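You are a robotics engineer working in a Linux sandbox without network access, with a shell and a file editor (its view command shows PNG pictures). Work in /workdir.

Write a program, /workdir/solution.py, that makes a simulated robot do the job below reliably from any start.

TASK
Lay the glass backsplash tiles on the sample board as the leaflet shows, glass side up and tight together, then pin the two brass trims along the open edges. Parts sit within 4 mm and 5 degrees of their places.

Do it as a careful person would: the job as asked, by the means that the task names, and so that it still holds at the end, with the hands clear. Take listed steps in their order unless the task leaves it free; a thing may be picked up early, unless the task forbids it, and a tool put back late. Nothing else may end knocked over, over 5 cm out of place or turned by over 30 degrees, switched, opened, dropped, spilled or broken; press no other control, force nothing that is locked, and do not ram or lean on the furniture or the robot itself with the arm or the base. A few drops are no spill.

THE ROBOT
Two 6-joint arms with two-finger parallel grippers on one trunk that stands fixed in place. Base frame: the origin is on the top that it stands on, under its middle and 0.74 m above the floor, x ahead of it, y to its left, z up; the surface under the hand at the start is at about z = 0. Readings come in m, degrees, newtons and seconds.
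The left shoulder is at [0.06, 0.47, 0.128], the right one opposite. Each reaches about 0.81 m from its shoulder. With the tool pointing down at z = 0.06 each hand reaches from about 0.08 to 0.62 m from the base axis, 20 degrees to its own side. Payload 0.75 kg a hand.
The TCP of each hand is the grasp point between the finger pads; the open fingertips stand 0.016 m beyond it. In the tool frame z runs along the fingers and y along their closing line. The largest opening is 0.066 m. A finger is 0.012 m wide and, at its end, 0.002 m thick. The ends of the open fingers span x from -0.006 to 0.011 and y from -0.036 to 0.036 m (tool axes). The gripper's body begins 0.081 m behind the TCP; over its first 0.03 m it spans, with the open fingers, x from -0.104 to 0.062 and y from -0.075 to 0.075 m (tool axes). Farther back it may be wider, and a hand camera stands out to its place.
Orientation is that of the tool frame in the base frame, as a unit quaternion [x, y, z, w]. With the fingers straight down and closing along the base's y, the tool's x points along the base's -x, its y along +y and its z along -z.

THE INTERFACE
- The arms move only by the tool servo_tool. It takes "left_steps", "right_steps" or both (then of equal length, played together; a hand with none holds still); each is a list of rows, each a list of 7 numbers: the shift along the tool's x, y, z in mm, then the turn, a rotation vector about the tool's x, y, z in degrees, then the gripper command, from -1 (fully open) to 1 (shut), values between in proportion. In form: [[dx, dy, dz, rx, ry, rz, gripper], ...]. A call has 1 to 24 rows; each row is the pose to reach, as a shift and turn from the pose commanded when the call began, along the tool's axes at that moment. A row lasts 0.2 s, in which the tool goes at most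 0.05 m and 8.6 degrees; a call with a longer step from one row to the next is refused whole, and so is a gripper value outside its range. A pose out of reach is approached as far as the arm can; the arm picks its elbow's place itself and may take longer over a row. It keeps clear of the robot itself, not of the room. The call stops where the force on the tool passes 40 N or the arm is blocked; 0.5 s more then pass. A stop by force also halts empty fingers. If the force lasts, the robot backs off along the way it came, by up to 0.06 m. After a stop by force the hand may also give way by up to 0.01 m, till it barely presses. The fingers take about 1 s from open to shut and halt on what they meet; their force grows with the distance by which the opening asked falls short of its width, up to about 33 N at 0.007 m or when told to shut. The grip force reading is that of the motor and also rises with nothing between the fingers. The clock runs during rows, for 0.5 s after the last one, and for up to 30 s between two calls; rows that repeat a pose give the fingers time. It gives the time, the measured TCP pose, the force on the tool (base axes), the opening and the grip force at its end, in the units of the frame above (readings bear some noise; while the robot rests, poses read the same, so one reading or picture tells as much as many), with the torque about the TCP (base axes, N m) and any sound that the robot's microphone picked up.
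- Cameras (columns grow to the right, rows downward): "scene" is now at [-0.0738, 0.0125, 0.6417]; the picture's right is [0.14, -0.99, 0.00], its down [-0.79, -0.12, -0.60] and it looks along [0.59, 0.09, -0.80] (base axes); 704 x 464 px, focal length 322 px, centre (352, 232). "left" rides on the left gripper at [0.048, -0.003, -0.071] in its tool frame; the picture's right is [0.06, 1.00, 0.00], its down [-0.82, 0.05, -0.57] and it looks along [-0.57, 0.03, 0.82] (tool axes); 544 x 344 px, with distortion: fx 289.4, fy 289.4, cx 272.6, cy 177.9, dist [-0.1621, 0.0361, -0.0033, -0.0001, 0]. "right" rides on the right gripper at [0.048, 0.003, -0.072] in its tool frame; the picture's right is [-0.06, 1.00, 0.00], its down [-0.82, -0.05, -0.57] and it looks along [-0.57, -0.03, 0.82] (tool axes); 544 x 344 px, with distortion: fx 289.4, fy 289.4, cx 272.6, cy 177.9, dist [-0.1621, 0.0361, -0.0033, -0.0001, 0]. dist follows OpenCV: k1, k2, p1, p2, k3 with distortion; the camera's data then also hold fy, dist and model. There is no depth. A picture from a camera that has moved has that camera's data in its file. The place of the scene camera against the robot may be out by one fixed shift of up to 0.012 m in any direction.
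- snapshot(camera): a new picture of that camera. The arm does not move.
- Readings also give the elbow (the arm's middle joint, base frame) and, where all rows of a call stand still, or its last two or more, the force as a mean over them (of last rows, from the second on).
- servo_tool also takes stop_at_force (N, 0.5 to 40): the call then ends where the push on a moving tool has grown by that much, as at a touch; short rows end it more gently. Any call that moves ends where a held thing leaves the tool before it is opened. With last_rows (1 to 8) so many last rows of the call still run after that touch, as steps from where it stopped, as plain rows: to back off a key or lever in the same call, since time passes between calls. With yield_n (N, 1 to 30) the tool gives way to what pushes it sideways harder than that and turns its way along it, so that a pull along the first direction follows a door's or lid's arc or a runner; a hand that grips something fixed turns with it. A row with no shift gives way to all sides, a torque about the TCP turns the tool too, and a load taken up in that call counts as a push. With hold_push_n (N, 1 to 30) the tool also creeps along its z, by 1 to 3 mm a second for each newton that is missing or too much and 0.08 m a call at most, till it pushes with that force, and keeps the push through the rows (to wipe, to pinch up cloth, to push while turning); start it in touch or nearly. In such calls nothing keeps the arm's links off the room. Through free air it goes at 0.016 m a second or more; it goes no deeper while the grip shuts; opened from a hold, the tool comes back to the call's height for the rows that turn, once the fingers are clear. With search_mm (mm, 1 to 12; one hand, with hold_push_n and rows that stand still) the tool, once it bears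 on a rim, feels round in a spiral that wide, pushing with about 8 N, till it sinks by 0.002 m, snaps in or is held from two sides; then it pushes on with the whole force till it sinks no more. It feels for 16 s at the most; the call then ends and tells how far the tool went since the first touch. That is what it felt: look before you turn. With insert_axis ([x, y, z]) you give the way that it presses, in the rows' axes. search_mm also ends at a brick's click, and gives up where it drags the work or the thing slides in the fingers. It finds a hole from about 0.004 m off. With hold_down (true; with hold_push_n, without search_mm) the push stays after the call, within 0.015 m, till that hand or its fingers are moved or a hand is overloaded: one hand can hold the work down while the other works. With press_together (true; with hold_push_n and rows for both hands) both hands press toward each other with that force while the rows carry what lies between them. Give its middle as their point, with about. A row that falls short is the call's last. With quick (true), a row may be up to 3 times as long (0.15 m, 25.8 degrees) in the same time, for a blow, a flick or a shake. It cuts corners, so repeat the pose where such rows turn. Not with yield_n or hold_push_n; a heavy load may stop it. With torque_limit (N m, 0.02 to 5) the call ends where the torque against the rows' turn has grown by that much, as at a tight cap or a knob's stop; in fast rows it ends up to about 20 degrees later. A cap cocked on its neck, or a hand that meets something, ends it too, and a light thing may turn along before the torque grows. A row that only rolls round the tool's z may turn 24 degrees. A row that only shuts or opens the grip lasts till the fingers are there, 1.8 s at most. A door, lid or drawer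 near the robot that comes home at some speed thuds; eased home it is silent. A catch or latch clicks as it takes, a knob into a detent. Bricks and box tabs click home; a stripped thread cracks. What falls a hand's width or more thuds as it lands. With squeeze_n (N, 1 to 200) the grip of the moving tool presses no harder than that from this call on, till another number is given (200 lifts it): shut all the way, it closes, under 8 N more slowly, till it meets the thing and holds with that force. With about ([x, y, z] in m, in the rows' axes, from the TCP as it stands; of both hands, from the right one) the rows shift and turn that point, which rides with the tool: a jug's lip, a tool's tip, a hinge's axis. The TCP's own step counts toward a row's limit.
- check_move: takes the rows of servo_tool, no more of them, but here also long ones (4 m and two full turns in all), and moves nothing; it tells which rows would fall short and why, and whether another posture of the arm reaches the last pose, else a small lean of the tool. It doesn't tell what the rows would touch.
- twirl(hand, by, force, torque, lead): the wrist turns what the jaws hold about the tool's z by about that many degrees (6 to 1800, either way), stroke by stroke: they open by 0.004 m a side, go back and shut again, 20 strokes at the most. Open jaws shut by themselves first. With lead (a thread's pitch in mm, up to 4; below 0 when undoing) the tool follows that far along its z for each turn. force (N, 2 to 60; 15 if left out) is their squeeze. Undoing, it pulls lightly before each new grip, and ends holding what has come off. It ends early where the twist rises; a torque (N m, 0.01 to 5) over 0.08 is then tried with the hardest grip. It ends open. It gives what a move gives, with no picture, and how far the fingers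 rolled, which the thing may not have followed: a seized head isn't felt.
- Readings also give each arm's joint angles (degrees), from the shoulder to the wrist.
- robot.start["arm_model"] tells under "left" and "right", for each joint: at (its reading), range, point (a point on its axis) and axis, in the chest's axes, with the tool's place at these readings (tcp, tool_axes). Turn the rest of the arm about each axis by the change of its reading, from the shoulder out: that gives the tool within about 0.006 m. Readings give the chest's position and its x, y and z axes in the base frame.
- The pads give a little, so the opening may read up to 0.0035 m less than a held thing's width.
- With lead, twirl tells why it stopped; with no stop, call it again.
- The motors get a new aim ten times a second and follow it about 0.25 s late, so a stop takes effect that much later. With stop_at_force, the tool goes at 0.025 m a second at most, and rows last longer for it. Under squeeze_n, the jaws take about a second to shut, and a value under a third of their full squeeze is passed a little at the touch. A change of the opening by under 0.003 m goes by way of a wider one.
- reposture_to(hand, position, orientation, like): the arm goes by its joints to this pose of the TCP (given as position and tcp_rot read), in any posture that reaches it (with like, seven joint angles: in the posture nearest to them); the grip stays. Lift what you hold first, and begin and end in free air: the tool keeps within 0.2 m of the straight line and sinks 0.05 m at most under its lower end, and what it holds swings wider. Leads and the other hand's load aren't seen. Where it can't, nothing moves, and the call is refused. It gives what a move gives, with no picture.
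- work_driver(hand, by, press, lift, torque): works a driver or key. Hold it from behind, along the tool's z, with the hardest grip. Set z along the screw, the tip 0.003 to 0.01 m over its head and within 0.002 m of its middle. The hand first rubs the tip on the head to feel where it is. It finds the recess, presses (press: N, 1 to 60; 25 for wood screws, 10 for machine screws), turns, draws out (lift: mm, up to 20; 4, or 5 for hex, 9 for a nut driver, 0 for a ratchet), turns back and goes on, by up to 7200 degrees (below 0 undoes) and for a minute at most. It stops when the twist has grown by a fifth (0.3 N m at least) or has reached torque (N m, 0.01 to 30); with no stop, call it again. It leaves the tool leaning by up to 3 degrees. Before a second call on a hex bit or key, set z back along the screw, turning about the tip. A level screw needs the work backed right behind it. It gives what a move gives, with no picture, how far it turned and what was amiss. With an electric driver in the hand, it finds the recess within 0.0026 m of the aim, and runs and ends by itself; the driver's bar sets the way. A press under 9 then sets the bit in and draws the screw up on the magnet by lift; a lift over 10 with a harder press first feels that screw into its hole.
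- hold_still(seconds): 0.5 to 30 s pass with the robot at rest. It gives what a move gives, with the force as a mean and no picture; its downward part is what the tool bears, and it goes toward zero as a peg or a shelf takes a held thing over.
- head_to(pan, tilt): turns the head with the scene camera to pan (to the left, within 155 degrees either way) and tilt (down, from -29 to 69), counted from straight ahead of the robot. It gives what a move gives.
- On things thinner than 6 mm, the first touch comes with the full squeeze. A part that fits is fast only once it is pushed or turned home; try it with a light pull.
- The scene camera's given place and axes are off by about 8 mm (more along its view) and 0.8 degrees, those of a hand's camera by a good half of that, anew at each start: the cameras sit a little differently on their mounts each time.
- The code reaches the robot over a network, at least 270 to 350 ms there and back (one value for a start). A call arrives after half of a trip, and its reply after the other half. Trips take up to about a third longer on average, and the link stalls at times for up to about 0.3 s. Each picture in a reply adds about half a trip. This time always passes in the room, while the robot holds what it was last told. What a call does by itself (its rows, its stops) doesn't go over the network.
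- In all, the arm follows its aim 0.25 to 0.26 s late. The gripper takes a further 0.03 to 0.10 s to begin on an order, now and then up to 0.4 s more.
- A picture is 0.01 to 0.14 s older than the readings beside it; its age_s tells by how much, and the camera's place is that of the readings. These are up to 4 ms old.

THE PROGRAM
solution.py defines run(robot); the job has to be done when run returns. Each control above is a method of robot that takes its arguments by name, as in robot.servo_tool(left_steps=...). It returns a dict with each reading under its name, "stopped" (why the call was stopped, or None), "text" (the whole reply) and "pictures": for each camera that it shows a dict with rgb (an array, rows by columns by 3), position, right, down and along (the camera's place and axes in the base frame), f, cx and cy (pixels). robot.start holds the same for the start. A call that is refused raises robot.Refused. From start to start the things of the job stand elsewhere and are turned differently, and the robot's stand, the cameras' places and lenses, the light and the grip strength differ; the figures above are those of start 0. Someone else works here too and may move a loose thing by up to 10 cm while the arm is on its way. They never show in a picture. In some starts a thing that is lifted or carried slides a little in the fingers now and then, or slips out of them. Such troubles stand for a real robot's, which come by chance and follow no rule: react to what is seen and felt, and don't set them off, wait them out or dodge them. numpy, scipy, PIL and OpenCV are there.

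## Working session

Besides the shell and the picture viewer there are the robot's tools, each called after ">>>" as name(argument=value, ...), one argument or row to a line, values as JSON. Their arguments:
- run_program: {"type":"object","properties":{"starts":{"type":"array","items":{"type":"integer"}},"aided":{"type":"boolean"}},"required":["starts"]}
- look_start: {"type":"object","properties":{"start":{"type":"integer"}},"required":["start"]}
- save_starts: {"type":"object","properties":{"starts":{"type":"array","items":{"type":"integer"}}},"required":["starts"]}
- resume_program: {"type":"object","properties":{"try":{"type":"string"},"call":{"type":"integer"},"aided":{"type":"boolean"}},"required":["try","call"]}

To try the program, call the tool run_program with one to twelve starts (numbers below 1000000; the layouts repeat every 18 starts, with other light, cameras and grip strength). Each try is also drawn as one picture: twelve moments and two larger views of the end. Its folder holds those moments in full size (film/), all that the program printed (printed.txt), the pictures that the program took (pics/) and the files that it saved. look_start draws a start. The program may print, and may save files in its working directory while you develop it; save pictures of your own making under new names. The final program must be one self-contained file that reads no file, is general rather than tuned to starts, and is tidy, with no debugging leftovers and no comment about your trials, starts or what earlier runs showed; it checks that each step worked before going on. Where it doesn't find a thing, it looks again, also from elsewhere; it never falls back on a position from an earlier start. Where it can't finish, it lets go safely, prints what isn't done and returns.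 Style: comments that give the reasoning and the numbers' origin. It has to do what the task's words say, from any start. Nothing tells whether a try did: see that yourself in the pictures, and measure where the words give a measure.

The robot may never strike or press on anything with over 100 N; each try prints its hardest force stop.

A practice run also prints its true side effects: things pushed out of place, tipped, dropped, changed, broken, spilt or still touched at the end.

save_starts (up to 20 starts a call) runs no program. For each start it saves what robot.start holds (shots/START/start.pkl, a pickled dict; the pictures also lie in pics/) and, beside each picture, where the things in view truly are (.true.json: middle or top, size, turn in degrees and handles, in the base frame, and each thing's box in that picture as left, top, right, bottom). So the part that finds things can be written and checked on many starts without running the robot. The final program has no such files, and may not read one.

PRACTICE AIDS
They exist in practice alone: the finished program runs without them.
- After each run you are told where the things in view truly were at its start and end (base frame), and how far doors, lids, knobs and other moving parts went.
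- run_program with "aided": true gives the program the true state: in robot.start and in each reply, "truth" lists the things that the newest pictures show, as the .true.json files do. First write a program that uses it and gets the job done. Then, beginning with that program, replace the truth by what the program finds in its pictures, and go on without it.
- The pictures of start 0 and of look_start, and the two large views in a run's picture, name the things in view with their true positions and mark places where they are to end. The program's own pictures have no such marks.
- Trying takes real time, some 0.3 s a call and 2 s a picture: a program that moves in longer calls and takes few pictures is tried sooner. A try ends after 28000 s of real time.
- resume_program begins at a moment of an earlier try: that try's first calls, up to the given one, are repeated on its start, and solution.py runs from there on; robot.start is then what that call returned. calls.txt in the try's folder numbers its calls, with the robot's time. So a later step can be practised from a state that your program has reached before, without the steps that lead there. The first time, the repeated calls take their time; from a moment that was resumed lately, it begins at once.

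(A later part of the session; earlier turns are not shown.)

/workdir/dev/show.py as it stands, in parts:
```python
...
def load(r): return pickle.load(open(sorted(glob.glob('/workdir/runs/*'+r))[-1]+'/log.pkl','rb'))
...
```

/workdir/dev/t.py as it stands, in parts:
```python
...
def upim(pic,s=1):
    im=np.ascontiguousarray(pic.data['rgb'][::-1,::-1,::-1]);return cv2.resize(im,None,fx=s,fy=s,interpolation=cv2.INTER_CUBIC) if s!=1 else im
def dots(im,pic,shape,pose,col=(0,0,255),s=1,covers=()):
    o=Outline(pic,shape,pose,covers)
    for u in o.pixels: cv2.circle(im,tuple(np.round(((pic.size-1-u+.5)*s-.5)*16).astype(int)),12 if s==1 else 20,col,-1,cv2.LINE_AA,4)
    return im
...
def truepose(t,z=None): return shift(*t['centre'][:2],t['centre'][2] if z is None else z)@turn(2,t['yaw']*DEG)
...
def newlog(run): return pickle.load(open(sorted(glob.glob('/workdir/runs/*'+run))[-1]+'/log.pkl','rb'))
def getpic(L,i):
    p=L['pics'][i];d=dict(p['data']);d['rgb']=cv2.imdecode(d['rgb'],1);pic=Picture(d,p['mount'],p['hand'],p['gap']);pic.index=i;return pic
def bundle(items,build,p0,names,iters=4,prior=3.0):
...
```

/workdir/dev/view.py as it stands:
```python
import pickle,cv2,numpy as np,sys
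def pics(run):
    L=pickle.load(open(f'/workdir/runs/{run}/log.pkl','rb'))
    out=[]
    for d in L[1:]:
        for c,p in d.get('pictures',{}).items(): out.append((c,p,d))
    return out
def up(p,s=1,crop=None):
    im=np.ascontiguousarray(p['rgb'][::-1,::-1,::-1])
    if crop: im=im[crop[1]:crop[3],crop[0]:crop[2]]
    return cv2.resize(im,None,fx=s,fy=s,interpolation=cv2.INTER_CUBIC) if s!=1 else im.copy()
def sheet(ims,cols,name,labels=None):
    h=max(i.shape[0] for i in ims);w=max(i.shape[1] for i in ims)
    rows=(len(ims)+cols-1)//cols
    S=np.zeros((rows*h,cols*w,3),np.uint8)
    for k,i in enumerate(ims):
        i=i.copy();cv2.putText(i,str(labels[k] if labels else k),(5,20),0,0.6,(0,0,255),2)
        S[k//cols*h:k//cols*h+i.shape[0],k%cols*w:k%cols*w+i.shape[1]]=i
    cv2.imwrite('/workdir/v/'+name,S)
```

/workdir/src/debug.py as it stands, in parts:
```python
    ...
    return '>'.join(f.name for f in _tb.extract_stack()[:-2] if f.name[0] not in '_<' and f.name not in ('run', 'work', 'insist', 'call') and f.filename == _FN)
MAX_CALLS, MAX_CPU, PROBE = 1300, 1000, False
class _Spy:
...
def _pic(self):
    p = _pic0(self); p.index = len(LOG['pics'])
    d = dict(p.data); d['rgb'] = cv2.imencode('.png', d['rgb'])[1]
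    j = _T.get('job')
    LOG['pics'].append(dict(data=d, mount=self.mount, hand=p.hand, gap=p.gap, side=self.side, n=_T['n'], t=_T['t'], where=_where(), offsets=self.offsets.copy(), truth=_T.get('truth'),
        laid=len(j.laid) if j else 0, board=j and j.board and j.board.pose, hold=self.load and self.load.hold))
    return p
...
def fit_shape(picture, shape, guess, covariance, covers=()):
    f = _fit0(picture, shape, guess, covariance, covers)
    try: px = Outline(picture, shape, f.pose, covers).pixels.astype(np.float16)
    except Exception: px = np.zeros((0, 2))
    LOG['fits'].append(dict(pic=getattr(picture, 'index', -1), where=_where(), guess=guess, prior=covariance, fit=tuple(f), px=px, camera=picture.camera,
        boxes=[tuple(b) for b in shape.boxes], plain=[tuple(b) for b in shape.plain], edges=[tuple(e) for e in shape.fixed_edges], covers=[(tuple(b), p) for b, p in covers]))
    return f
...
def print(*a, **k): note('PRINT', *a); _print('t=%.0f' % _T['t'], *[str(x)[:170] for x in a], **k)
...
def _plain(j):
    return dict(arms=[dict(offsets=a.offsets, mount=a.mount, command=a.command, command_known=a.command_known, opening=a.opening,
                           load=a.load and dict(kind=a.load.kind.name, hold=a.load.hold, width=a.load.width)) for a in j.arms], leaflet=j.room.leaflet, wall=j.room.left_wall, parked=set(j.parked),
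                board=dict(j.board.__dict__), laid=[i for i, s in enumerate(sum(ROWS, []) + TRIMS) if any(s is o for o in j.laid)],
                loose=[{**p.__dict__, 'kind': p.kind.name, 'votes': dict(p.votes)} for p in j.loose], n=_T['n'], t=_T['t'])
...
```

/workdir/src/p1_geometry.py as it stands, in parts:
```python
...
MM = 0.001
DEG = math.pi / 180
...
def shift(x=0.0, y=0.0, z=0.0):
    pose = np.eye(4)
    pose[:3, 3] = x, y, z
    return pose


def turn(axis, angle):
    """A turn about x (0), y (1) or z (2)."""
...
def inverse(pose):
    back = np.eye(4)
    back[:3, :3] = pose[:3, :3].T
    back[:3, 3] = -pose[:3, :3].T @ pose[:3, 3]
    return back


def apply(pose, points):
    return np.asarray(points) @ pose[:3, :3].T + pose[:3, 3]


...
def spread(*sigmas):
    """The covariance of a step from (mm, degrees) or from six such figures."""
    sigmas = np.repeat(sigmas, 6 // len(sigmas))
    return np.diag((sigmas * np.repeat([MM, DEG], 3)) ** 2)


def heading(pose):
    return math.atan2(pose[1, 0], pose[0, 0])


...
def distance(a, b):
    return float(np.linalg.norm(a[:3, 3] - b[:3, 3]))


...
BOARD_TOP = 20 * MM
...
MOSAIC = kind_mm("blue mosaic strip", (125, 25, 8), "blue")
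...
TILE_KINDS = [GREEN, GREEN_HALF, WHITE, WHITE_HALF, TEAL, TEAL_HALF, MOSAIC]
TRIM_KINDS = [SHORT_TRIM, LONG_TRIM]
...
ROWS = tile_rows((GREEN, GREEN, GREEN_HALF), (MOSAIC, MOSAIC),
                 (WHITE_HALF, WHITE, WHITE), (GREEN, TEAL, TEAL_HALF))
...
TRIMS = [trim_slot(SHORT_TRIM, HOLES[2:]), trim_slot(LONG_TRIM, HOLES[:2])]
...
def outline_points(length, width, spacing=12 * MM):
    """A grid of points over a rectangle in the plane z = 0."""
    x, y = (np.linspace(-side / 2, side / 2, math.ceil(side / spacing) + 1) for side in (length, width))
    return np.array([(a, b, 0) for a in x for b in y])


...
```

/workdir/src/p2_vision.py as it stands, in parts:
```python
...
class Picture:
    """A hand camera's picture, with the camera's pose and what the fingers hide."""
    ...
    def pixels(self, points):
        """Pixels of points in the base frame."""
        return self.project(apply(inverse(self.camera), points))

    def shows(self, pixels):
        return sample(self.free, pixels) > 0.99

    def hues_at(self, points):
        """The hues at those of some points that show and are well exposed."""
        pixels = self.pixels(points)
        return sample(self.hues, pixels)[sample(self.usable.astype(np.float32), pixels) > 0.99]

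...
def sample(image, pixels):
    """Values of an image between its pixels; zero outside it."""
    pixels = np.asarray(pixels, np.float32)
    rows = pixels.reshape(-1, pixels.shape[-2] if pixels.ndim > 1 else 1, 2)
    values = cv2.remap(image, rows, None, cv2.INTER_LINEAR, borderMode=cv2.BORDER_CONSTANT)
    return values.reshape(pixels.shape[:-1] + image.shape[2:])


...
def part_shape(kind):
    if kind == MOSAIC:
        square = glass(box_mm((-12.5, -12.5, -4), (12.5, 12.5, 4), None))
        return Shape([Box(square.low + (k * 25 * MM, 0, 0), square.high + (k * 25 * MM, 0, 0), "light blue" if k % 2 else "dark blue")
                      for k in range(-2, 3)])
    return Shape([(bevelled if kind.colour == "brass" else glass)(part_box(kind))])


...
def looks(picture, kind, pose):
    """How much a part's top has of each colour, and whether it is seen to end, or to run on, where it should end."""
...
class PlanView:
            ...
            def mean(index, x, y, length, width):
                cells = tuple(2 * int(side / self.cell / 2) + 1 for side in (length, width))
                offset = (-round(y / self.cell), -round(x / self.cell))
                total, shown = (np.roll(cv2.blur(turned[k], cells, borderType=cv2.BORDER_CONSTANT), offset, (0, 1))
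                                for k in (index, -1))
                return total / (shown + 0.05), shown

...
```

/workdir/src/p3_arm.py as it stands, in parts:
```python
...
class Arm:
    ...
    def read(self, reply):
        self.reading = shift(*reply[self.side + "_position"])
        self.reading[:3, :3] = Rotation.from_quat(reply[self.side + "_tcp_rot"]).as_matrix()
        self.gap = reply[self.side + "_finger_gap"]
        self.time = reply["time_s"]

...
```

```bash
cd /workdir; export OMP_NUM_THREADS=1; cat > dev/final.py <<'E'
# final.py RUN...: last true pose of each part against its slot (aided runs)
exec(open('/workdir/dev/t.py').read())
slots=sum(ROWS,[])+TRIMS
for r in sorted(sum([glob.glob('/workdir/runs/%s*'%a) for a in sys.argv[1:]],[])):
    L=pickle.load(open(r+'/log.pkl','rb'));err={}
    for p in L['pics'][::-1]:
        T=p['truth'] or [];b=[t for t in T if t['name']=='sample board']
        if not b: continue
        B=shift(*b[0]['centre'][:2],BOARD_TOP)@turn(2,b[0]['yaw']*DEG)
        for i,s in enumerate(slots):
            c=[(np.linalg.norm((inverse(B@s.place)@truepose(t))[:3,3]),t) for t in T if t['name']==s.kind.name]
            if i not in err and c and min(x[0] for x in c)<0.03:
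                d,t=min(c,key=lambda x:x[0]);q=inverse(B@s.place)@truepose(t);err[i]=(d*1e3,abs((heading(q)/DEG+45)%90-45),t.get('tilt',0))
    print(r[-12:],len(err),' '.join('%.1f'%err[i][0] if i in err else '--' for i in range(13)),'| max turn %.0f'%max(e[1] for e in err.values()),'tilt',max(e[2] for e in err.values()))
E
python3 dev/final.py 024; grep -v -e SAVE -e "inspect" -e " lower " -e " push " runs/024_start39/notes.txt | cut -c1-250
```

```text
/024_start14 13 0.5 0.1 0.3 0.6 0.4 0.1 0.4 0.1 0.4 0.1 0.2 4.0 4.0 | max turn 0 tilt 0
/024_start37 13 0.6 0.6 0.4 0.4 0.5 0.5 0.6 0.3 0.4 0.4 0.7 4.0 4.1 | max turn 0 tilt 0
/024_start38 13 0.3 0.8 0.8 0.0 0.6 0.7 0.8 0.4 0.7 0.6 0.3 4.3 4.1 | max turn 0 tilt 0
/024_start39 13 1.5 1.0 1.9 0.5 1.2 0.1 0.6 1.5 0.4 1.1 1.4 4.2 4.0 | max turn 1 tilt 0
/024_start42 13 0.4 0.3 0.6 0.9 0.3 0.8 0.5 0.2 1.5 1.2 1.3 4.0 4.0 | max turn 0 tilt 0
/024_start46 13 0.8 1.0 0.3 0.8 0.3 1.1 0.3 0.4 1.7 0.7 0.5 4.2 4.0 | max turn 0 tilt 0
/024_start48 13 0.8 0.6 1.1 0.4 0.5 0.6 0.9 0.3 0.7 0.4 0.4 4.0 4.1 | max turn 0 tilt 0
/024_start49 13 1.5 1.1 1.7 1.5 1.3 1.1 0.6 1.9 0.3 0.9 2.4 4.2 4.0 | max turn 1 tilt 0
/024_start51 13 0.4 0.4 0.4 0.4 0.4 0.4 0.4 0.4 0.4 0.4 0.4 4.1 4.0 | max turn 0 tilt 0
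/024_start52 13 0.8 1.0 0.3 0.8 0.8 1.3 1.2 0.4 1.4 0.7 0.6 4.2 4.2 | max turn 1 tilt 0
/024_start53 13 0.6 1.2 0.4 0.7 0.9 0.1 0.6 1.1 0.7 1.1 0.6 4.1 4.0 | max turn 0 tilt 0
s/024_start9 13 0.2 0.8 1.3 0.1 0.9 0.6 0.3 0.8 1.3 0.8 0.7 4.2 4.1 | max turn 0 tilt 0
6 t=13 p2 locate_board [ 328.5   82.5   13.2    6.5    4.  -166.7]
32 t=73 p14 calibrate [ 2.  -0.7  0.  -4.6  0.2  1.5  0.4 -0.4  0.2 -0.4 -2.3  0.2] [ 319.7   75.2   20.    -0.    -0.  -166.2]
55 t=149 p24 survey wall 0.680 white half  [293 319  35] | teal half t [455 314  27] | short brass? [629 313  44] | green tile [379 434  30] | green tile [458 430  36] | green half  [362 322  40] | white tile [298 438  30] | teal tile [220 442  24] |
64 t=170 p26 [stopped: stopped in row 8 (left hand): the held thing left the tool; the commanded pose is now the measured one]
64 t=170 p26 PRINT Trouble: the left arm stopped in row 8 (left hand): the held thing left the tool; the commanded pose is now the measured one
67 t=174 p27 look_for white half  [293 319  35] | short brass? [629 313  44] | white half  [ 304 -223   38] | white tile [ 490 -216   31] | short brass? [ 724 -347   28] | long brass ? [ 238 -291   29] | green tile [461 432  28] | green tile [379 436
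74 t=190 p29 pick True left green tile [381. 437.  30.] lean -16 gap 48.7
96 t=238 p34 pick True left green tile [461. 435.  30.] lean 0 gap 48.9
99 t=246 p35 follow_board FAILED
102 t=256 p36 locate_board [ 319.4   75.2   19.1   -0.1   -0.  -166.3]
129 t=324 p43 pick True left green half tile [375. 318.  28.] lean 0 gap 48.4
174 t=445 p57 pick True right blue mosaic strip [ 375. -203.   26.] lean 30 gap 23.4
177 t=452 p58 follow_board FAILED
181 t=464 p59 locate_board [ 318.9   75.3   20.4    0.3   -0.  -166.2]
190 t=494 p60 follow_board FAILED
192 t=498 p61 locate_board [ 318.8   75.3   19.9    0.3   -0.  -166.2]
280 t=809 p100 examine blue  [ 428. -205.   24.] ->
293 t=859 p106 examine blue  [ 430. -211.   25.] ->
293 t=859 p106 PRINT Trouble: no blue mosaic strip was found
376 t=1153 p144 examine blue  [ 427. -205.   24.] ->
382 t=1175 p147 PRINT Trouble: no blue mosaic strip was found
462 t=1456 p184 examine blue  [ 427. -204.   23.] ->
469 t=1474 p186 pick True right blue mosaic strip [ 429. -210.   27.] lean 8 gap 23.4
508 t=1552 p193 pick True left white half tile [293. 321.  29.] lean 0 gap 48.7
543 t=1622 p200 pick True left white tile [301. 441.  29.] lean 0 gap 48.8
567 t=1678 p205 pick True right white tile [ 494. -215.   28.] lean 16 gap 48.9
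617 t=1767 p212 pick True right green tile [ 311. -195.   28.] lean -23 gap 48.7
622 t=1782 p213 set_down [100. -75.   4.   0.  -0.  30.]
633 t=1810 p215 pick True left green tile [206. 128.  24.] lean 0 gap 48.9
738 t=1892 p221 pick True left teal tile [220. 445.  26.] lean -23 gap 48.7
760 t=1942 p226 pick True left teal half tile [455. 314.  29.] lean 0 gap 48.6
796 t=2010 p232 pin signs [4.6 0.8 5.7]
796 t=2010 p232 examine short [ 275. -305.   28.] -> short [ 276.9 -303.4   24.4    0.     0.   163.2] up 1
805 t=2028 p235 pick True right short brass trim [ 263. -300.   30.] lean 8 gap 11.2
824 t=2076 p238 pin signs [3.8 2.  5.9]
824 t=2076 p238 seat_error short 13.8 TRUE [-11.1  -0.5] z9 y-2 t0 B[316, 75]
824 t=2076 p238 PRINT Trouble: the short brass trim doesn't sit in its holes
826 t=2079 p239 pin signs [2.5 3.6 2.9]
826 t=2079 p239 examine short [205.  38.  26.] -> short [201.9  46.8  35.4   0.    0.  -78.4] up 1
835 t=2100 p241 pick True left short brass trim [203.  48.  35.] lean 0 gap 11.5
853 t=2138 p244 pin signs [3.2 1.7 1.2]
853 t=2138 p244 seat_error short 0.5 TRUE [-0.7 -0. ] z0 y-1 t0 B[316, 75]
858 t=2154 p245 press
860 t=2159 p246 pin signs [3.7 0.9 1.2]
860 t=2159 p246 seat_error short 0.7 TRUE [-0.7 -0. ] z0 y-1 t0 B[316, 75]
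864 t=2171 p248 examine long  [613. 318.  38.] ->
867 t=2182 p249 pin signs [ 9.4 91.7  6.5]
867 t=2182 p249 examine short [ 344. -413.    9.] -> long  [ 332.5 -415.7    7.6    0.     0.    -2.6] up -1
867 t=2182 p249 handover 2.7 right [-16. -16.] [302.6  76.3 281.4] [  46.5   34.5   74.1  102.1   77.2 -101.1] [-53.4 -10.4 100.6 -15.7  40.    7.6]
869 t=2187 p250 PRINT Trouble: the long brass trim is no longer at [ 0.3 -0.4  0. ]
878 t=2210 p254 look_for white tile? [334   6  10] | short brass? [ 724 -347   28] | white tile? [423  13  16] | white tile? [275 -22  16] | short brass? [ 300 -297   -4] | long brass ? [ 309 -412   19]
880 t=2214 p255 pin signs [ 8.4 50.6  4.9]
880 t=2214 p255 examine long  [ 309. -412.   19.] -> long  [ 338.9 -415.2    6.3    0.     0.    -1.6] up -1
880 t=2214 p255 handover 2.6 right [0. 0.] [418.4 101.7 219.8] [ 42.1  47.   62.6 112.9  61.3 -36.8] [ -26.3    9.2  113.5 -100.8   57.1   41.4]
882 t=2220 p256 PRINT Trouble: the long brass trim is no longer at [ 0.3 -0.4  0. ]
890 t=2240 p260 look_for white tile? [334   6  10] | short brass? [ 724 -347   28] | white tile? [423  13  16] | white tile? [275 -22  16] | short brass? [ 300 -297   -4] | long brass ? [ 334 -414    8]
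895 t=2252 p262 pin signs [  3.  100.9  15.1]
895 t=2252 p262 examine long  [ 334. -414.    8.] -> long  [ 336.3 -413.9    7.6    0.     0.    -1.9] up -1
895 t=2252 p262 handover 5.2 right [-16. -16.] [393.3 -91.2 209.3] [ 25.5  13.6 100.3  82.9  66.3 -81.6] [-44.5  34.8  73.1 -87.2  52.4  74.9]
897 t=2282 p263 PRINT Trouble: the long brass trim is no longer at [ 0.3 -0.4  0. ]
905 t=2302 p267 look_for white tile? [334   6  10] | short brass? [ 724 -347   28] | white tile? [423  13  16] | white tile? [275 -22  16] | short brass? [ 300 -297   -4] | long brass ? [ 364 -415   17]
907 t=2306 p268 pin signs [10.4 68.1  6. ]
907 t=2306 p268 examine long  [ 364. -415.   17.] -> long  [ 338.7 -414.7    5.5    0.     0.    -1.5] up -1
907 t=2306 p268 handover 4.9 right [16. 23.] [364.8 -94.6 221.3] [ 24.2  19.  106.7  98.3  85.1  51.5] [-57.9  26.   66.8 -16.3  42.1  25.3]
909 t=2326 p269 PRINT Trouble: the long brass trim is no longer at [ 0.3 -0.4  0. ]
918 t=2350 p273 look_for white tile? [334   6  10] | short brass? [ 724 -347   28] | white tile? [423  13  16] | white tile? [275 -22  16] | short brass? [ 300 -297   -4] | long brass ? [ 362 -415   19]
923 t=2363 p275 pin signs [  5.5 107.7  10.3]
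923 t=2363 p275 examine long  [ 362. -415.   19.] -> long  [ 333.2 -415.8    6.6    0.     0.    -2.7] up -1
923 t=2363 p275 handover 7.7 right [16. 16.] [ 380.2 -111.   218.6] [ 26.3   5.4 116.2  89.4  55.9  62.5] [-48.3  31.   72.6 -83.1  43.4 -84.7]
925 t=2377 p276 PRINT Trouble: the long brass trim is no longer at [ 0.3 -0.4  0. ]
935 t=2403 p280 look_for white tile? [334   6  10] | short brass? [ 724 -347   28] | white tile? [423  13  16] | white tile? [275 -22  16] | short brass? [ 300 -297   -4] | long brass ? [ 271 -409   27]
940 t=2416 p282 pin signs [14.2 50.2  9.3]
940 t=2416 p282 examine long  [ 271. -409.   27.] -> long  [ 337.7 -416.6    7.1    0.     0.   177.8] up -1
940 t=2416 p282 handover 8.0 right [23. 16.] [364.9  15.8 204. ] [ 40.9  21.5  89.2  76.   56.4 -45.8] [-32.9  28.8  88.4 -94.5  76.7  68.5]
947 t=2433 p284 pick True right long brass trim [ 338. -415.   12.] lean 157 gap 11.6
964 t=2476 p288 set_down [ -40. -105.   16.    0.    0.    0.]
966 t=2480 p289 pin signs [0.5 0.3 2.3]
966 t=2480 p289 examine long  [333. 185.  39.] -> long  [ 333.5  185.8   37.    -0.    -0.  -166.3] up 1
973 t=2494 p291 pick True left long brass trim [332. 185.  37.] lean 0 gap 11.3
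990 t=2531 p294 pin signs [1.2 3.9 0.9]
990 t=2531 p294 seat_error long  1.6 TRUE [ 0.3 -0.6] z0 y-1 t0 B[316, 75]
996 t=2549 p295 press
999 t=2556 p296 pin signs [2.5 4.5 0. ]
999 t=2556 p296 seat_error long  3.0 TRUE [ 0.3 -0.6] z0 y-1 t0 B[316, 75]
```

View /workdir/runs/024_start39/film.png

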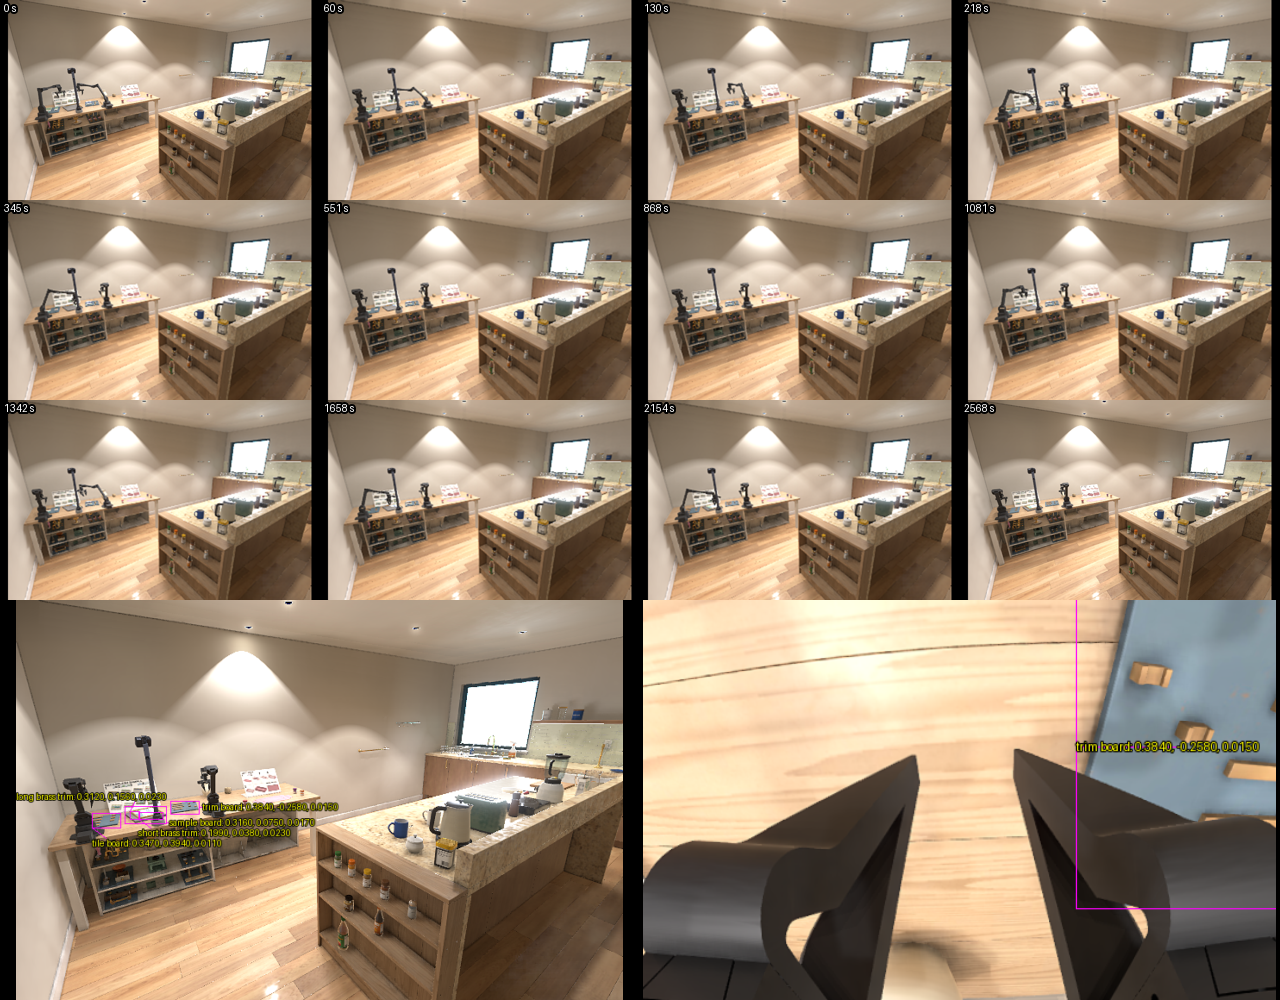

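```bash
cd /workdir; export OMP_NUM_THREADS=1; python3 dev/show.py 022_start3 0 1 1 >/dev/null; python3 dev/show.py 024_start39 20,21,98,99,100,250,256,263,269,276,283,284 3 1 && cp v/a.png v/s39.png; grep -h seat_error runs/024*/notes.txt | awk '{print $6}' | sort -n | tr '\n' ' '; echo; grep -c "FAILED" runs/024*/notes.txt | tr '\n' ' '; grep -h -B1 -A3 PRINT runs/024_start{37,14,52,53}/notes.txt | cut -c1-220
```

```text
0.2 0.2 0.3 0.3 0.3 0.3 0.4 0.4 0.4 0.4 0.4 0.5 0.5 0.5 0.5 0.5 0.5 0.5 0.5 0.5 0.6 0.6 0.6 0.6 0.7 0.7 0.7 0.8 1.0 1.1 1.1 1.1 1.2 1.2 1.3 1.4 1.4 1.5 1.6 1.6 1.6 1.6 1.6 1.7 1.8 1.8 1.8 3.0 13.8 
runs/024_start14/notes.txt:1 runs/024_start37/notes.txt:0 runs/024_start38/notes.txt:1 runs/024_start39/notes.txt:3 runs/024_start42/notes.txt:0 runs/024_start46/notes.txt:1 runs/024_start48/notes.txt:0 runs/024_start49/notes.txt:0 runs/024_start51/notes.txt:0 runs/024_start52/notes.txt:0 runs/024_start53/notes.txt:0 runs/024_start9/notes.txt:0 555 t=1134 p119 pick True right long brass trim [ 221. -337.   17.] lean -16 gap 11.1
555 t=1134 p119 PRINT Trouble: the right arm can't reach [0.2 0.1 0.1]
559 t=1146 p120 lower [ 0.7  1.2 -2.2  0.3 -0.3  0. ]
560 t=1150 p120 set_down [  40. -105.   16.    0.    0.    0.]
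564 t=1162 p121 pin signs [1.3 0.3 4.1]
--
208 t=375 p38 set_down [40. 15.  4. -0.  0. 90.]
255 t=393 p39 PRINT Trouble: the green half tile is no longer at [0.2 0.  0. ]
257 t=396 p40 locate_board [ 253.9   63.3   19.6    0.     0.1 -166. ]
267 t=433 p44 look_for teal half t? [552 335  24] | green tile [557 455  28] | white half  [390 341  27] | white tile [397 462  28] | teal tile [317 465  28] | white tile [ 422 -188   27] | short brass? [ 400 -357    7] 
273 t=452 p47 examine green [221.  35.  21.] ->
--
189 t=450 p54 insist SAVE tile blue mosaic strip
192 t=459 p55 PRINT Trouble: the blue mosaic strip is no longer at [ 0.4 -0.1  0. ]
194 t=463 p56 locate_board [350.6 158.5  20.9   0.    0.2 -85.7]
198 t=475 p58 look_for white half  [262 424  32] | teal half t [422 399  28] | short brass? [ 246 -257   32] | short brass? [ 252 -240   -4] | white tile [284 542  30] | teal tile [204 552  35] | green tile? [ 306 -122  
205 t=493 p60 pick True right blue mosaic strip [ 427. -146.   28.] lean 30 gap 24.0
--
69 t=185 p28 [stopped: stopped in row 15 (left hand): the held thing left the tool; the commanded pose is now the measured one]
69 t=185 p28 PRINT Trouble: the left arm stopped in row 15 (left hand): the held thing left the tool; the commanded pose is now the measured one
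72 t=189 p29 locate_board [306.   59.2  20.5  -0.1   0.  -17. ]
74 t=192 p30 look_for white tile? [569 244  38] | green tile [543 478  26] | teal half t? [538 355  17] | green half  [452 365  33] | white half  [372 374  28] | white tile [384 494  27] | teal tile? [307 502  22] | blue
81 t=209 p32 pick True left green tile [286. 217.  15.] lean 0 gap 48.9
--
520 t=1085 p119 [stopped: stopped in row 8 (left hand): the held thing left the tool; the commanded pose is now the measured one]
520 t=1085 p119 PRINT Trouble: the left arm stopped in row 8 (left hand): the held thing left the tool; the commanded pose is now the measured one
523 t=1090 p120 look_for white tile? [569 244  38] | long brass  [ 374 -446   25] | short brass? [ 342 -340   30] | white tile? [560 -95  33] | teal half t [534 360  24]
530 t=1104 p122 pick True left teal half tile [533. 360.  24.] lean 23 gap 48.8
534 t=1114 p123 lower [ 1.9  0.1  0.9  0.2 -0.8 -0.2]
```

View /workdir/v/s39.png

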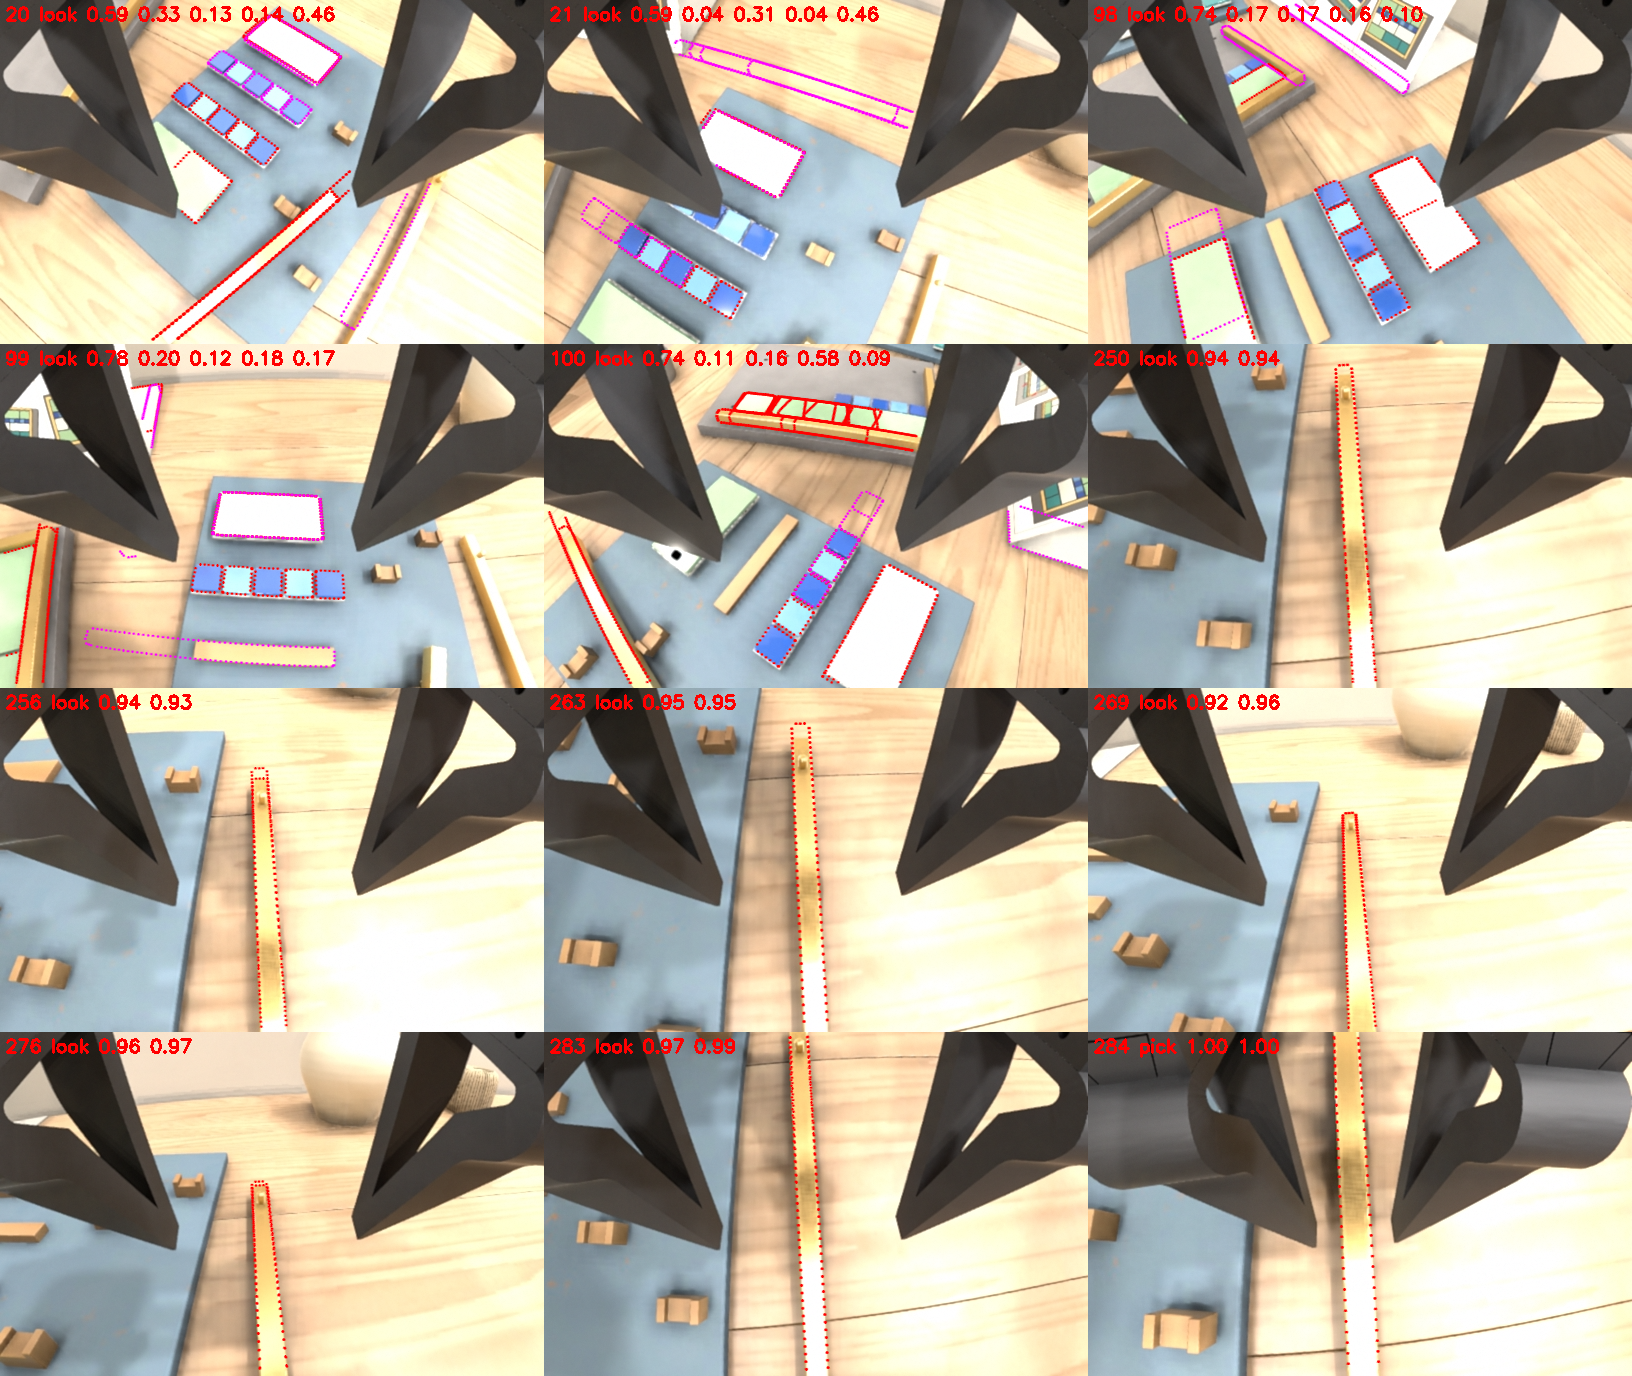

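```bash
cd /workdir; export OMP_NUM_THREADS=1; cat > dev/mkset.py <<'E'
# builds /tmp/set.pkl: for survey/pick pictures, each true part in view with a fitted pose
exec(open('/workdir/dev/t.py').read())
K={k.name:k for k in TILE_KINDS+TRIM_KINDS}
def runcast(L):
    g={'left':[],'right':[]}
    for i,p in enumerate(L['pics'][:20]):
        if p['where'].startswith('calibrate>look'):
            F=[f for f in L['fits'] if f['pic']==i]
            if F and max(f['fit'][2] for f in F)>.75: g[p['side']].append(getpic(L,i).hues_at(apply(max(F,key=lambda f:f['fit'][2])['fit'][0],outline_points(.24,.17))))
    return {s:np.median(np.concatenate(v),0) for s,v in g.items()}
if __name__=='__main__':
  out=[]
  for r in sorted(sum([glob.glob('/workdir/runs/%s*'%a) for a in sys.argv[2:]],[])):
    L=pickle.load(open(r+'/log.pkl','rb'));c=runcast(L);print(r[-12:],c)
    for i,p in enumerate(L['pics'][:150]):
        if p['truth'] and ('survey' in p['where'] or ('pick' in p['where'] and 'look' in p['where'])):
            out.append(dict(run=r[-12:],i=i,p=p,cast=c[p['side']]))
  pickle.dump(out,open(sys.argv[1],'wb'));print(len(out))
E
python3 - <<'E'
s=open('/workdir/dev/t.py').read()
s=s.replace("def getpic(L,i):\n    p=L['pics'][i];","def getpic(L,i,cast=None):\n    p=L['pics'][i];").replace("pic=Picture(d,p['mount'],p['hand'],p['gap']);pic.index=i","pic=Picture(d,p['mount'],p['hand'],p['gap'],p.get('cast') if cast is None else cast);pic.index=i")
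open('/workdir/dev/t.py','w').write(s)
s=open('/workdir/src/debug.py').read()
s=s.replace("offsets=self.offsets.copy(), truth","offsets=self.offsets.copy(), cast=self.cast, truth").replace("dict(offsets=a.offsets, mount=a.mount,","dict(offsets=a.offsets, mount=a.mount, cast=a.cast,").replace("MAX_CALLS, MAX_CPU, PROBE = 1300, 1000, False","MAX_CALLS, MAX_CPU = 1500, 1000")
open('/workdir/src/debug.py','w').write(s)
E
(timeout 280 python3 dev/mkset.py /tmp/setA.pkl 022 > /tmp/a.txt & timeout 280 python3 dev/mkset.py /tmp/setB.pkl 024 > /tmp/b.txt; wait); cat /tmp/a.txt /tmp/b.txt | sed 's/array(//g; s/, dtype=float32)//g'; python3 - <<'E'
import pickle
S=pickle.load(open('/tmp/setB.pkl','rb'));print(S[3]['p']['truth'][:3], S[3]['p']['where'])
E
```

```text
s/022_start1 {'left': [ 0.09, -0.13], 'right': [-0.01, -0.08]}
/022_start11 {'left': [ 0.09, -0.11], 'right': [ 0.07, -0.12]}
/022_start12 {'left': [ 0.05, -0.09], 'right': [ 0.05, -0.08]}
/022_start13 {'left': [ 0.07, -0.07], 'right': [ 0.01, -0.02]}
/022_start14 {'left': [ 0.16, -0.13], 'right': [ 0.09, -0.11]}
/022_start16 {'left': [ 0.04, -0.05], 'right': [ 0.03, -0.06]}
s/022_start3 {'left': [ 0.04, -0.02], 'right': [ 0.03, -0.06]}
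s/022_start4 {'left': [ 0.03, -0.08], 'right': [ 0.07, -0.11]}
s/022_start5 {'left': [ 0.05, -0.08], 'right': [ 0.05, -0.07]}
s/022_start7 {'left': [ 0.08, -0.1 ], 'right': [ 0.12, -0.1 ]}
s/022_start8 {'left': [ 0.04, -0.06], 'right': [ 0.08, -0.08]}
s/022_start9 {'left': [ 0.16, -0.12], 'right': [ 0.07, -0.07]}
290
/024_start14 {'left': [ 0.16, -0.13], 'right': [ 0.09, -0.11]}
/024_start37 {'left': [ 0.03, -0.05], 'right': [ 0.06, -0.06]}
/024_start38 {'left': [ 0.05, -0.09], 'right': [ 0.05, -0.1 ]}
/024_start39 {'left': [ 0.04, -0.03], 'right': [ 0.04, -0.04]}
/024_start42 {'left': [ 0.06, -0.06], 'right': [ 0.04, -0.04]}
/024_start46 {'left': [ 0.06, -0.07], 'right': [ 0.05, -0.05]}
/024_start48 {'left': [ 0.03, -0.09], 'right': [ 0.1 , -0.12]}
/024_start49 {'left': [ 0.07, -0.06], 'right': [ 0.01, -0.05]}
/024_start51 {'left': [ 0.02, -0.02], 'right': [ 0.02, -0.02]}
/024_start52 {'left': [ 0.  , -0.04], 'right': [ 0.05, -0.08]}
/024_start53 {'left': [ 0.02, -0.04], 'right': [ 0.04, -0.06]}
s/024_start9 {'left': [ 0.16, -0.12], 'right': [ 0.07, -0.07]}
300
[{'name': 'sample board', 'centre': [0.251, 0.063, 0.017], 'size': [0.31, 0.245, 0.034], 'yaw': -166.0, 'tilt': 0, 'foot_top_z': [0.0, 0.034]}, {'name': 'green tile', 'centre': [0.553, 0.454, 0.026], 'size': [0.1, 0.05, 0.008], 'yaw': -92.0, 'tilt': 0, 'foot_top_z': [0.022, 0.03]}, {'name': 'green tile', 'centre': [0.473, 0.458, 0.026], 'size': [0.1, 0.05, 0.008], 'yaw': -92.0, 'tilt': 0, 'foot_top_z': [0.022, 0.03]}] survey>search>look
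```

```bash
cd /workdir; export OMP_NUM_THREADS=1; cat > dev/tcol.py <<'E'
# tcol.py SET OUT [poses]: support and shades of each true tile in view
exec(open('/workdir/dev/t.py').read())
K={k.name:k for k in TILE_KINDS}
S=pickle.load(open(sys.argv[1],'rb'));out=[]
for s in S:
    pic=getpic(dict(pics=[s['p']]),0,s['cast'])
    for t in s['p']['truth']:
        k=K.get(t['name'])
        if not k or t['tilt'] or t['centre'][2]<.025: continue
        P=truepose(t);top=outline_points(k.size[0]-.008,k.size[1]-.008,.004)+(0,0,.004)
        if pic.shows(pic.pixels(apply(P,top))).mean()<.7 or distance(P,pic.camera)>.36: continue
        f=fit_shape(pic,part_shape(k),P,spread(6,6,6,2,2,3));lk=looks(pic,k,f.pose)
        px=pic.pixels(apply(f.pose,top));px=px[pic.shows(px)]
        if not len(px): continue
        out.append(dict(run=s['run'],i=s['i'],kind=k.name,colour=k.colour,support=f.support,shades=lk.shades,whole=lk.whole,runs_on=lk.runs_on,pick='pick' in s['p']['where'],dist=distance(P,pic.camera),
             rgb=np.median(sample(pic.rgb,px),0),hue=np.median(sample(pic.hues,px),0)-s['cast'],pose=f.pose))
pickle.dump(out,open(sys.argv[2],'wb'))
E
cat > dev/tcol2.py <<'E'
import pickle,numpy as np,sys
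np.set_printoptions(precision=2,suppress=True,linewidth=200)
O=pickle.load(open('/tmp/oa.pkl','rb'))+pickle.load(open('/tmp/ob.pkl','rb'))
for c in ('green','white','teal','blue'):
    o=[x for x in O if x['colour']==c];sup=np.array([x['support'] for x in o])
    wrong=[x for x in o if max(x['shades'],key=x['shades'].get)!=c or x['shades'][c]<.2]
    print(c,len(o),'support pct',np.percentile(sup,[1,5,10,25,50]),'<.8: %.2f'%(sup<.8).mean(),'wrong/weak',len(wrong),'of them pick',sum(x['pick'] for x in wrong),'runs_on',sum(x['runs_on'] for x in o))
    if len(sys.argv)>1:
        for x in wrong[:int(sys.argv[1])]: print('   ',x['run'],x['i'],x['kind'],'P' if x['pick'] else '','%.2f'%x['support'],x['rgb'].round(),x['hue'],{k:round(float(v),2) for k,v in x['shades'].items()})
E
time (timeout 500 python3 dev/tcol.py /tmp/setA.pkl /tmp/oa.pkl & timeout 500 python3 dev/tcol.py /tmp/setB.pkl /tmp/ob.pkl; wait); python3 dev/tcol2.py 14
```

```text
green 325 support pct [0.3  0.8  0.91 0.97 1.  ] <.8: 0.05 wrong/weak 2 of them pick 1 runs_on 0
    s/022_start1 106 green tile P 0.78 [255. 255. 220.] [-0.1  -0.01] {'green': 0.33, 'white': 0.5, 'teal': 0.0}
    s/022_start8 18 green half tile  0.61 [234. 237. 232.] [-0.05  0.06] {'green': 0.11, 'white': 0.51, 'teal': 0.0}
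white 250 support pct [0.87 0.96 0.97 1.   1.  ] <.8: 0.01 wrong/weak 2 of them pick 0 runs_on 3
    s/022_start9 18 white tile  1.00 [255. 254. 238.] [-0.15  0.05] {'green': 0.0, 'white': 0.19, 'teal': 0.0}
    s/024_start9 18 white tile  1.00 [255. 254. 239.] [-0.15  0.06] {'green': 0.0, 'white': 0.19, 'teal': 0.0}
teal 183 support pct [0.68 0.81 0.87 0.94 0.98] <.8: 0.04 wrong/weak 2 of them pick 0 runs_on 0
    s/022_start9 17 teal half tile  0.80 [251. 254. 244.] [-0.16  0.1 ] {'green': 0.0, 'white': 0.15, 'teal': 0.17}
    s/024_start9 17 teal half tile  0.78 [251. 254. 245.] [-0.16  0.1 ] {'green': 0.0, 'white': 0.15, 'teal': 0.17}
blue 118 support pct [0.56 0.72 0.76 0.81 0.87] <.8: 0.20 wrong/weak 1 of them pick 1 runs_on 0
    /024_start46 51 blue mosaic strip P 0.62 [224. 226. 252.] [-0.09  0.12] {'blue': 0.13}
real	1m0.133s
user	1m52.445s
sys	0m0.773s
```

```bash
cd /workdir; export OMP_NUM_THREADS=1; cat > /tmp/m1.py <<'E'
exec(open('/workdir/dev/t.py').read())
O=[x for x in pickle.load(open('/tmp/oa.pkl','rb'))+pickle.load(open('/tmp/ob.pkl','rb')) if x['colour']=='blue']
S={(s['run'],s['i']):s for s in pickle.load(open('/tmp/setA.pkl','rb'))+pickle.load(open('/tmp/setB.pkl','rb'))}
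rows=[];ims=[];labs=[]
for x in O:
    s=S[x['run'],x['i']];pic=getpic(dict(pics=[s['p']]),0,s['cast'])
    f=fit_shape(pic,part_shape(MOSAIC),x['pose'],spread(3,1.5))
    al=[fit_shape(pic,part_shape(MOSAIC),f.pose@shift(d*MM),spread(3,1.5)) for d in (-25,25,-50,50)]
    sq=[]
    for k in range(-2,3):
        px=pic.pixels(apply(f.pose,outline_points(.014,.014,.003)+(k*.025,0,.004)));px=px[pic.shows(px)]
        if len(px): sq.append((k%2,*np.median(sample(pic.rgb,px),0),*(np.median(sample(pic.hues,px),0)-s['cast']),sample(pic.colours['light blue' if k%2 else 'dark blue'],px).mean()))
    rows.append((f.support,max(a.support for a in al[:2]),max(a.support for a in al[2:]),x['dist'],sq))
    if f.support<.76 and len(ims)<12:
        c=pic.size-1-pic.pixels(f.pose[:3,3]);im=dots(upim(pic,2),pic,part_shape(MOSAIC),f.pose,s=2);im=cv2.copyMakeBorder(im,200,200,200,200,0);x0,y0=(c*2+200).astype(int);ims.append(im[y0-170:y0+170,x0-200:x0+200]);labs.append('%s %d %.2f'%(x['run'][-6:],x['i'],f.support))
R=np.array([r[:4] for r in rows]);print('true',np.percentile(R[:,0],[1,5,10,25,50]),'alias25',np.percentile(R[:,1],[50,90,99]),'alias50',np.percentile(R[:,2],[50,90,99]))
Q=np.array([q for r in rows for q in r[4]])
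for k in (0,1):
    q=Q[Q[:,0]==k]
    for name,m in (('B<248',q[:,3]<248),('sat',q[:,3]>=248)):
        if m.any(): print('light' if k else 'dark',name,m.sum(),'a',np.percentile(q[m,4],[2,50,98]),'b',np.percentile(q[m,5],[2,10,50,90,98]),'class',np.percentile(q[m,6],[5,25,50]),'G',np.percentile(q[m,2],[5,50,95]))
if ims: sheet(ims,4,'a.png',labs)
E
timeout 400 python3 /tmp/m1.py
```

```text
true [0.55 0.72 0.75 0.81 0.88] alias25 [0.54 0.67 0.74] alias50 [0.8  0.96 1.  ]
dark B<248 294 a [-0.58 -0.41 -0.17] b [0.37 0.44 0.58 0.63 0.64] class [0.67 1.   1.  ] G [ 73.4  101.01 150.71]
dark sat 15 a [-0.32 -0.2  -0.06] b [0.07 0.11 0.34 0.42 0.47] class [0.   0.02 0.23] G [165.96 190.75 249.11]
light B<248 183 a [-0.39 -0.35 -0.26] b [0.25 0.27 0.31 0.32 0.32] class [1. 1. 1.] G [130.05 168.57 195.22]
light sat 52 a [-0.38 -0.3  -0.07] b [0.04 0.06 0.19 0.3  0.32] class [0.   0.   0.37] G [192.29 223.99 254.75]
```

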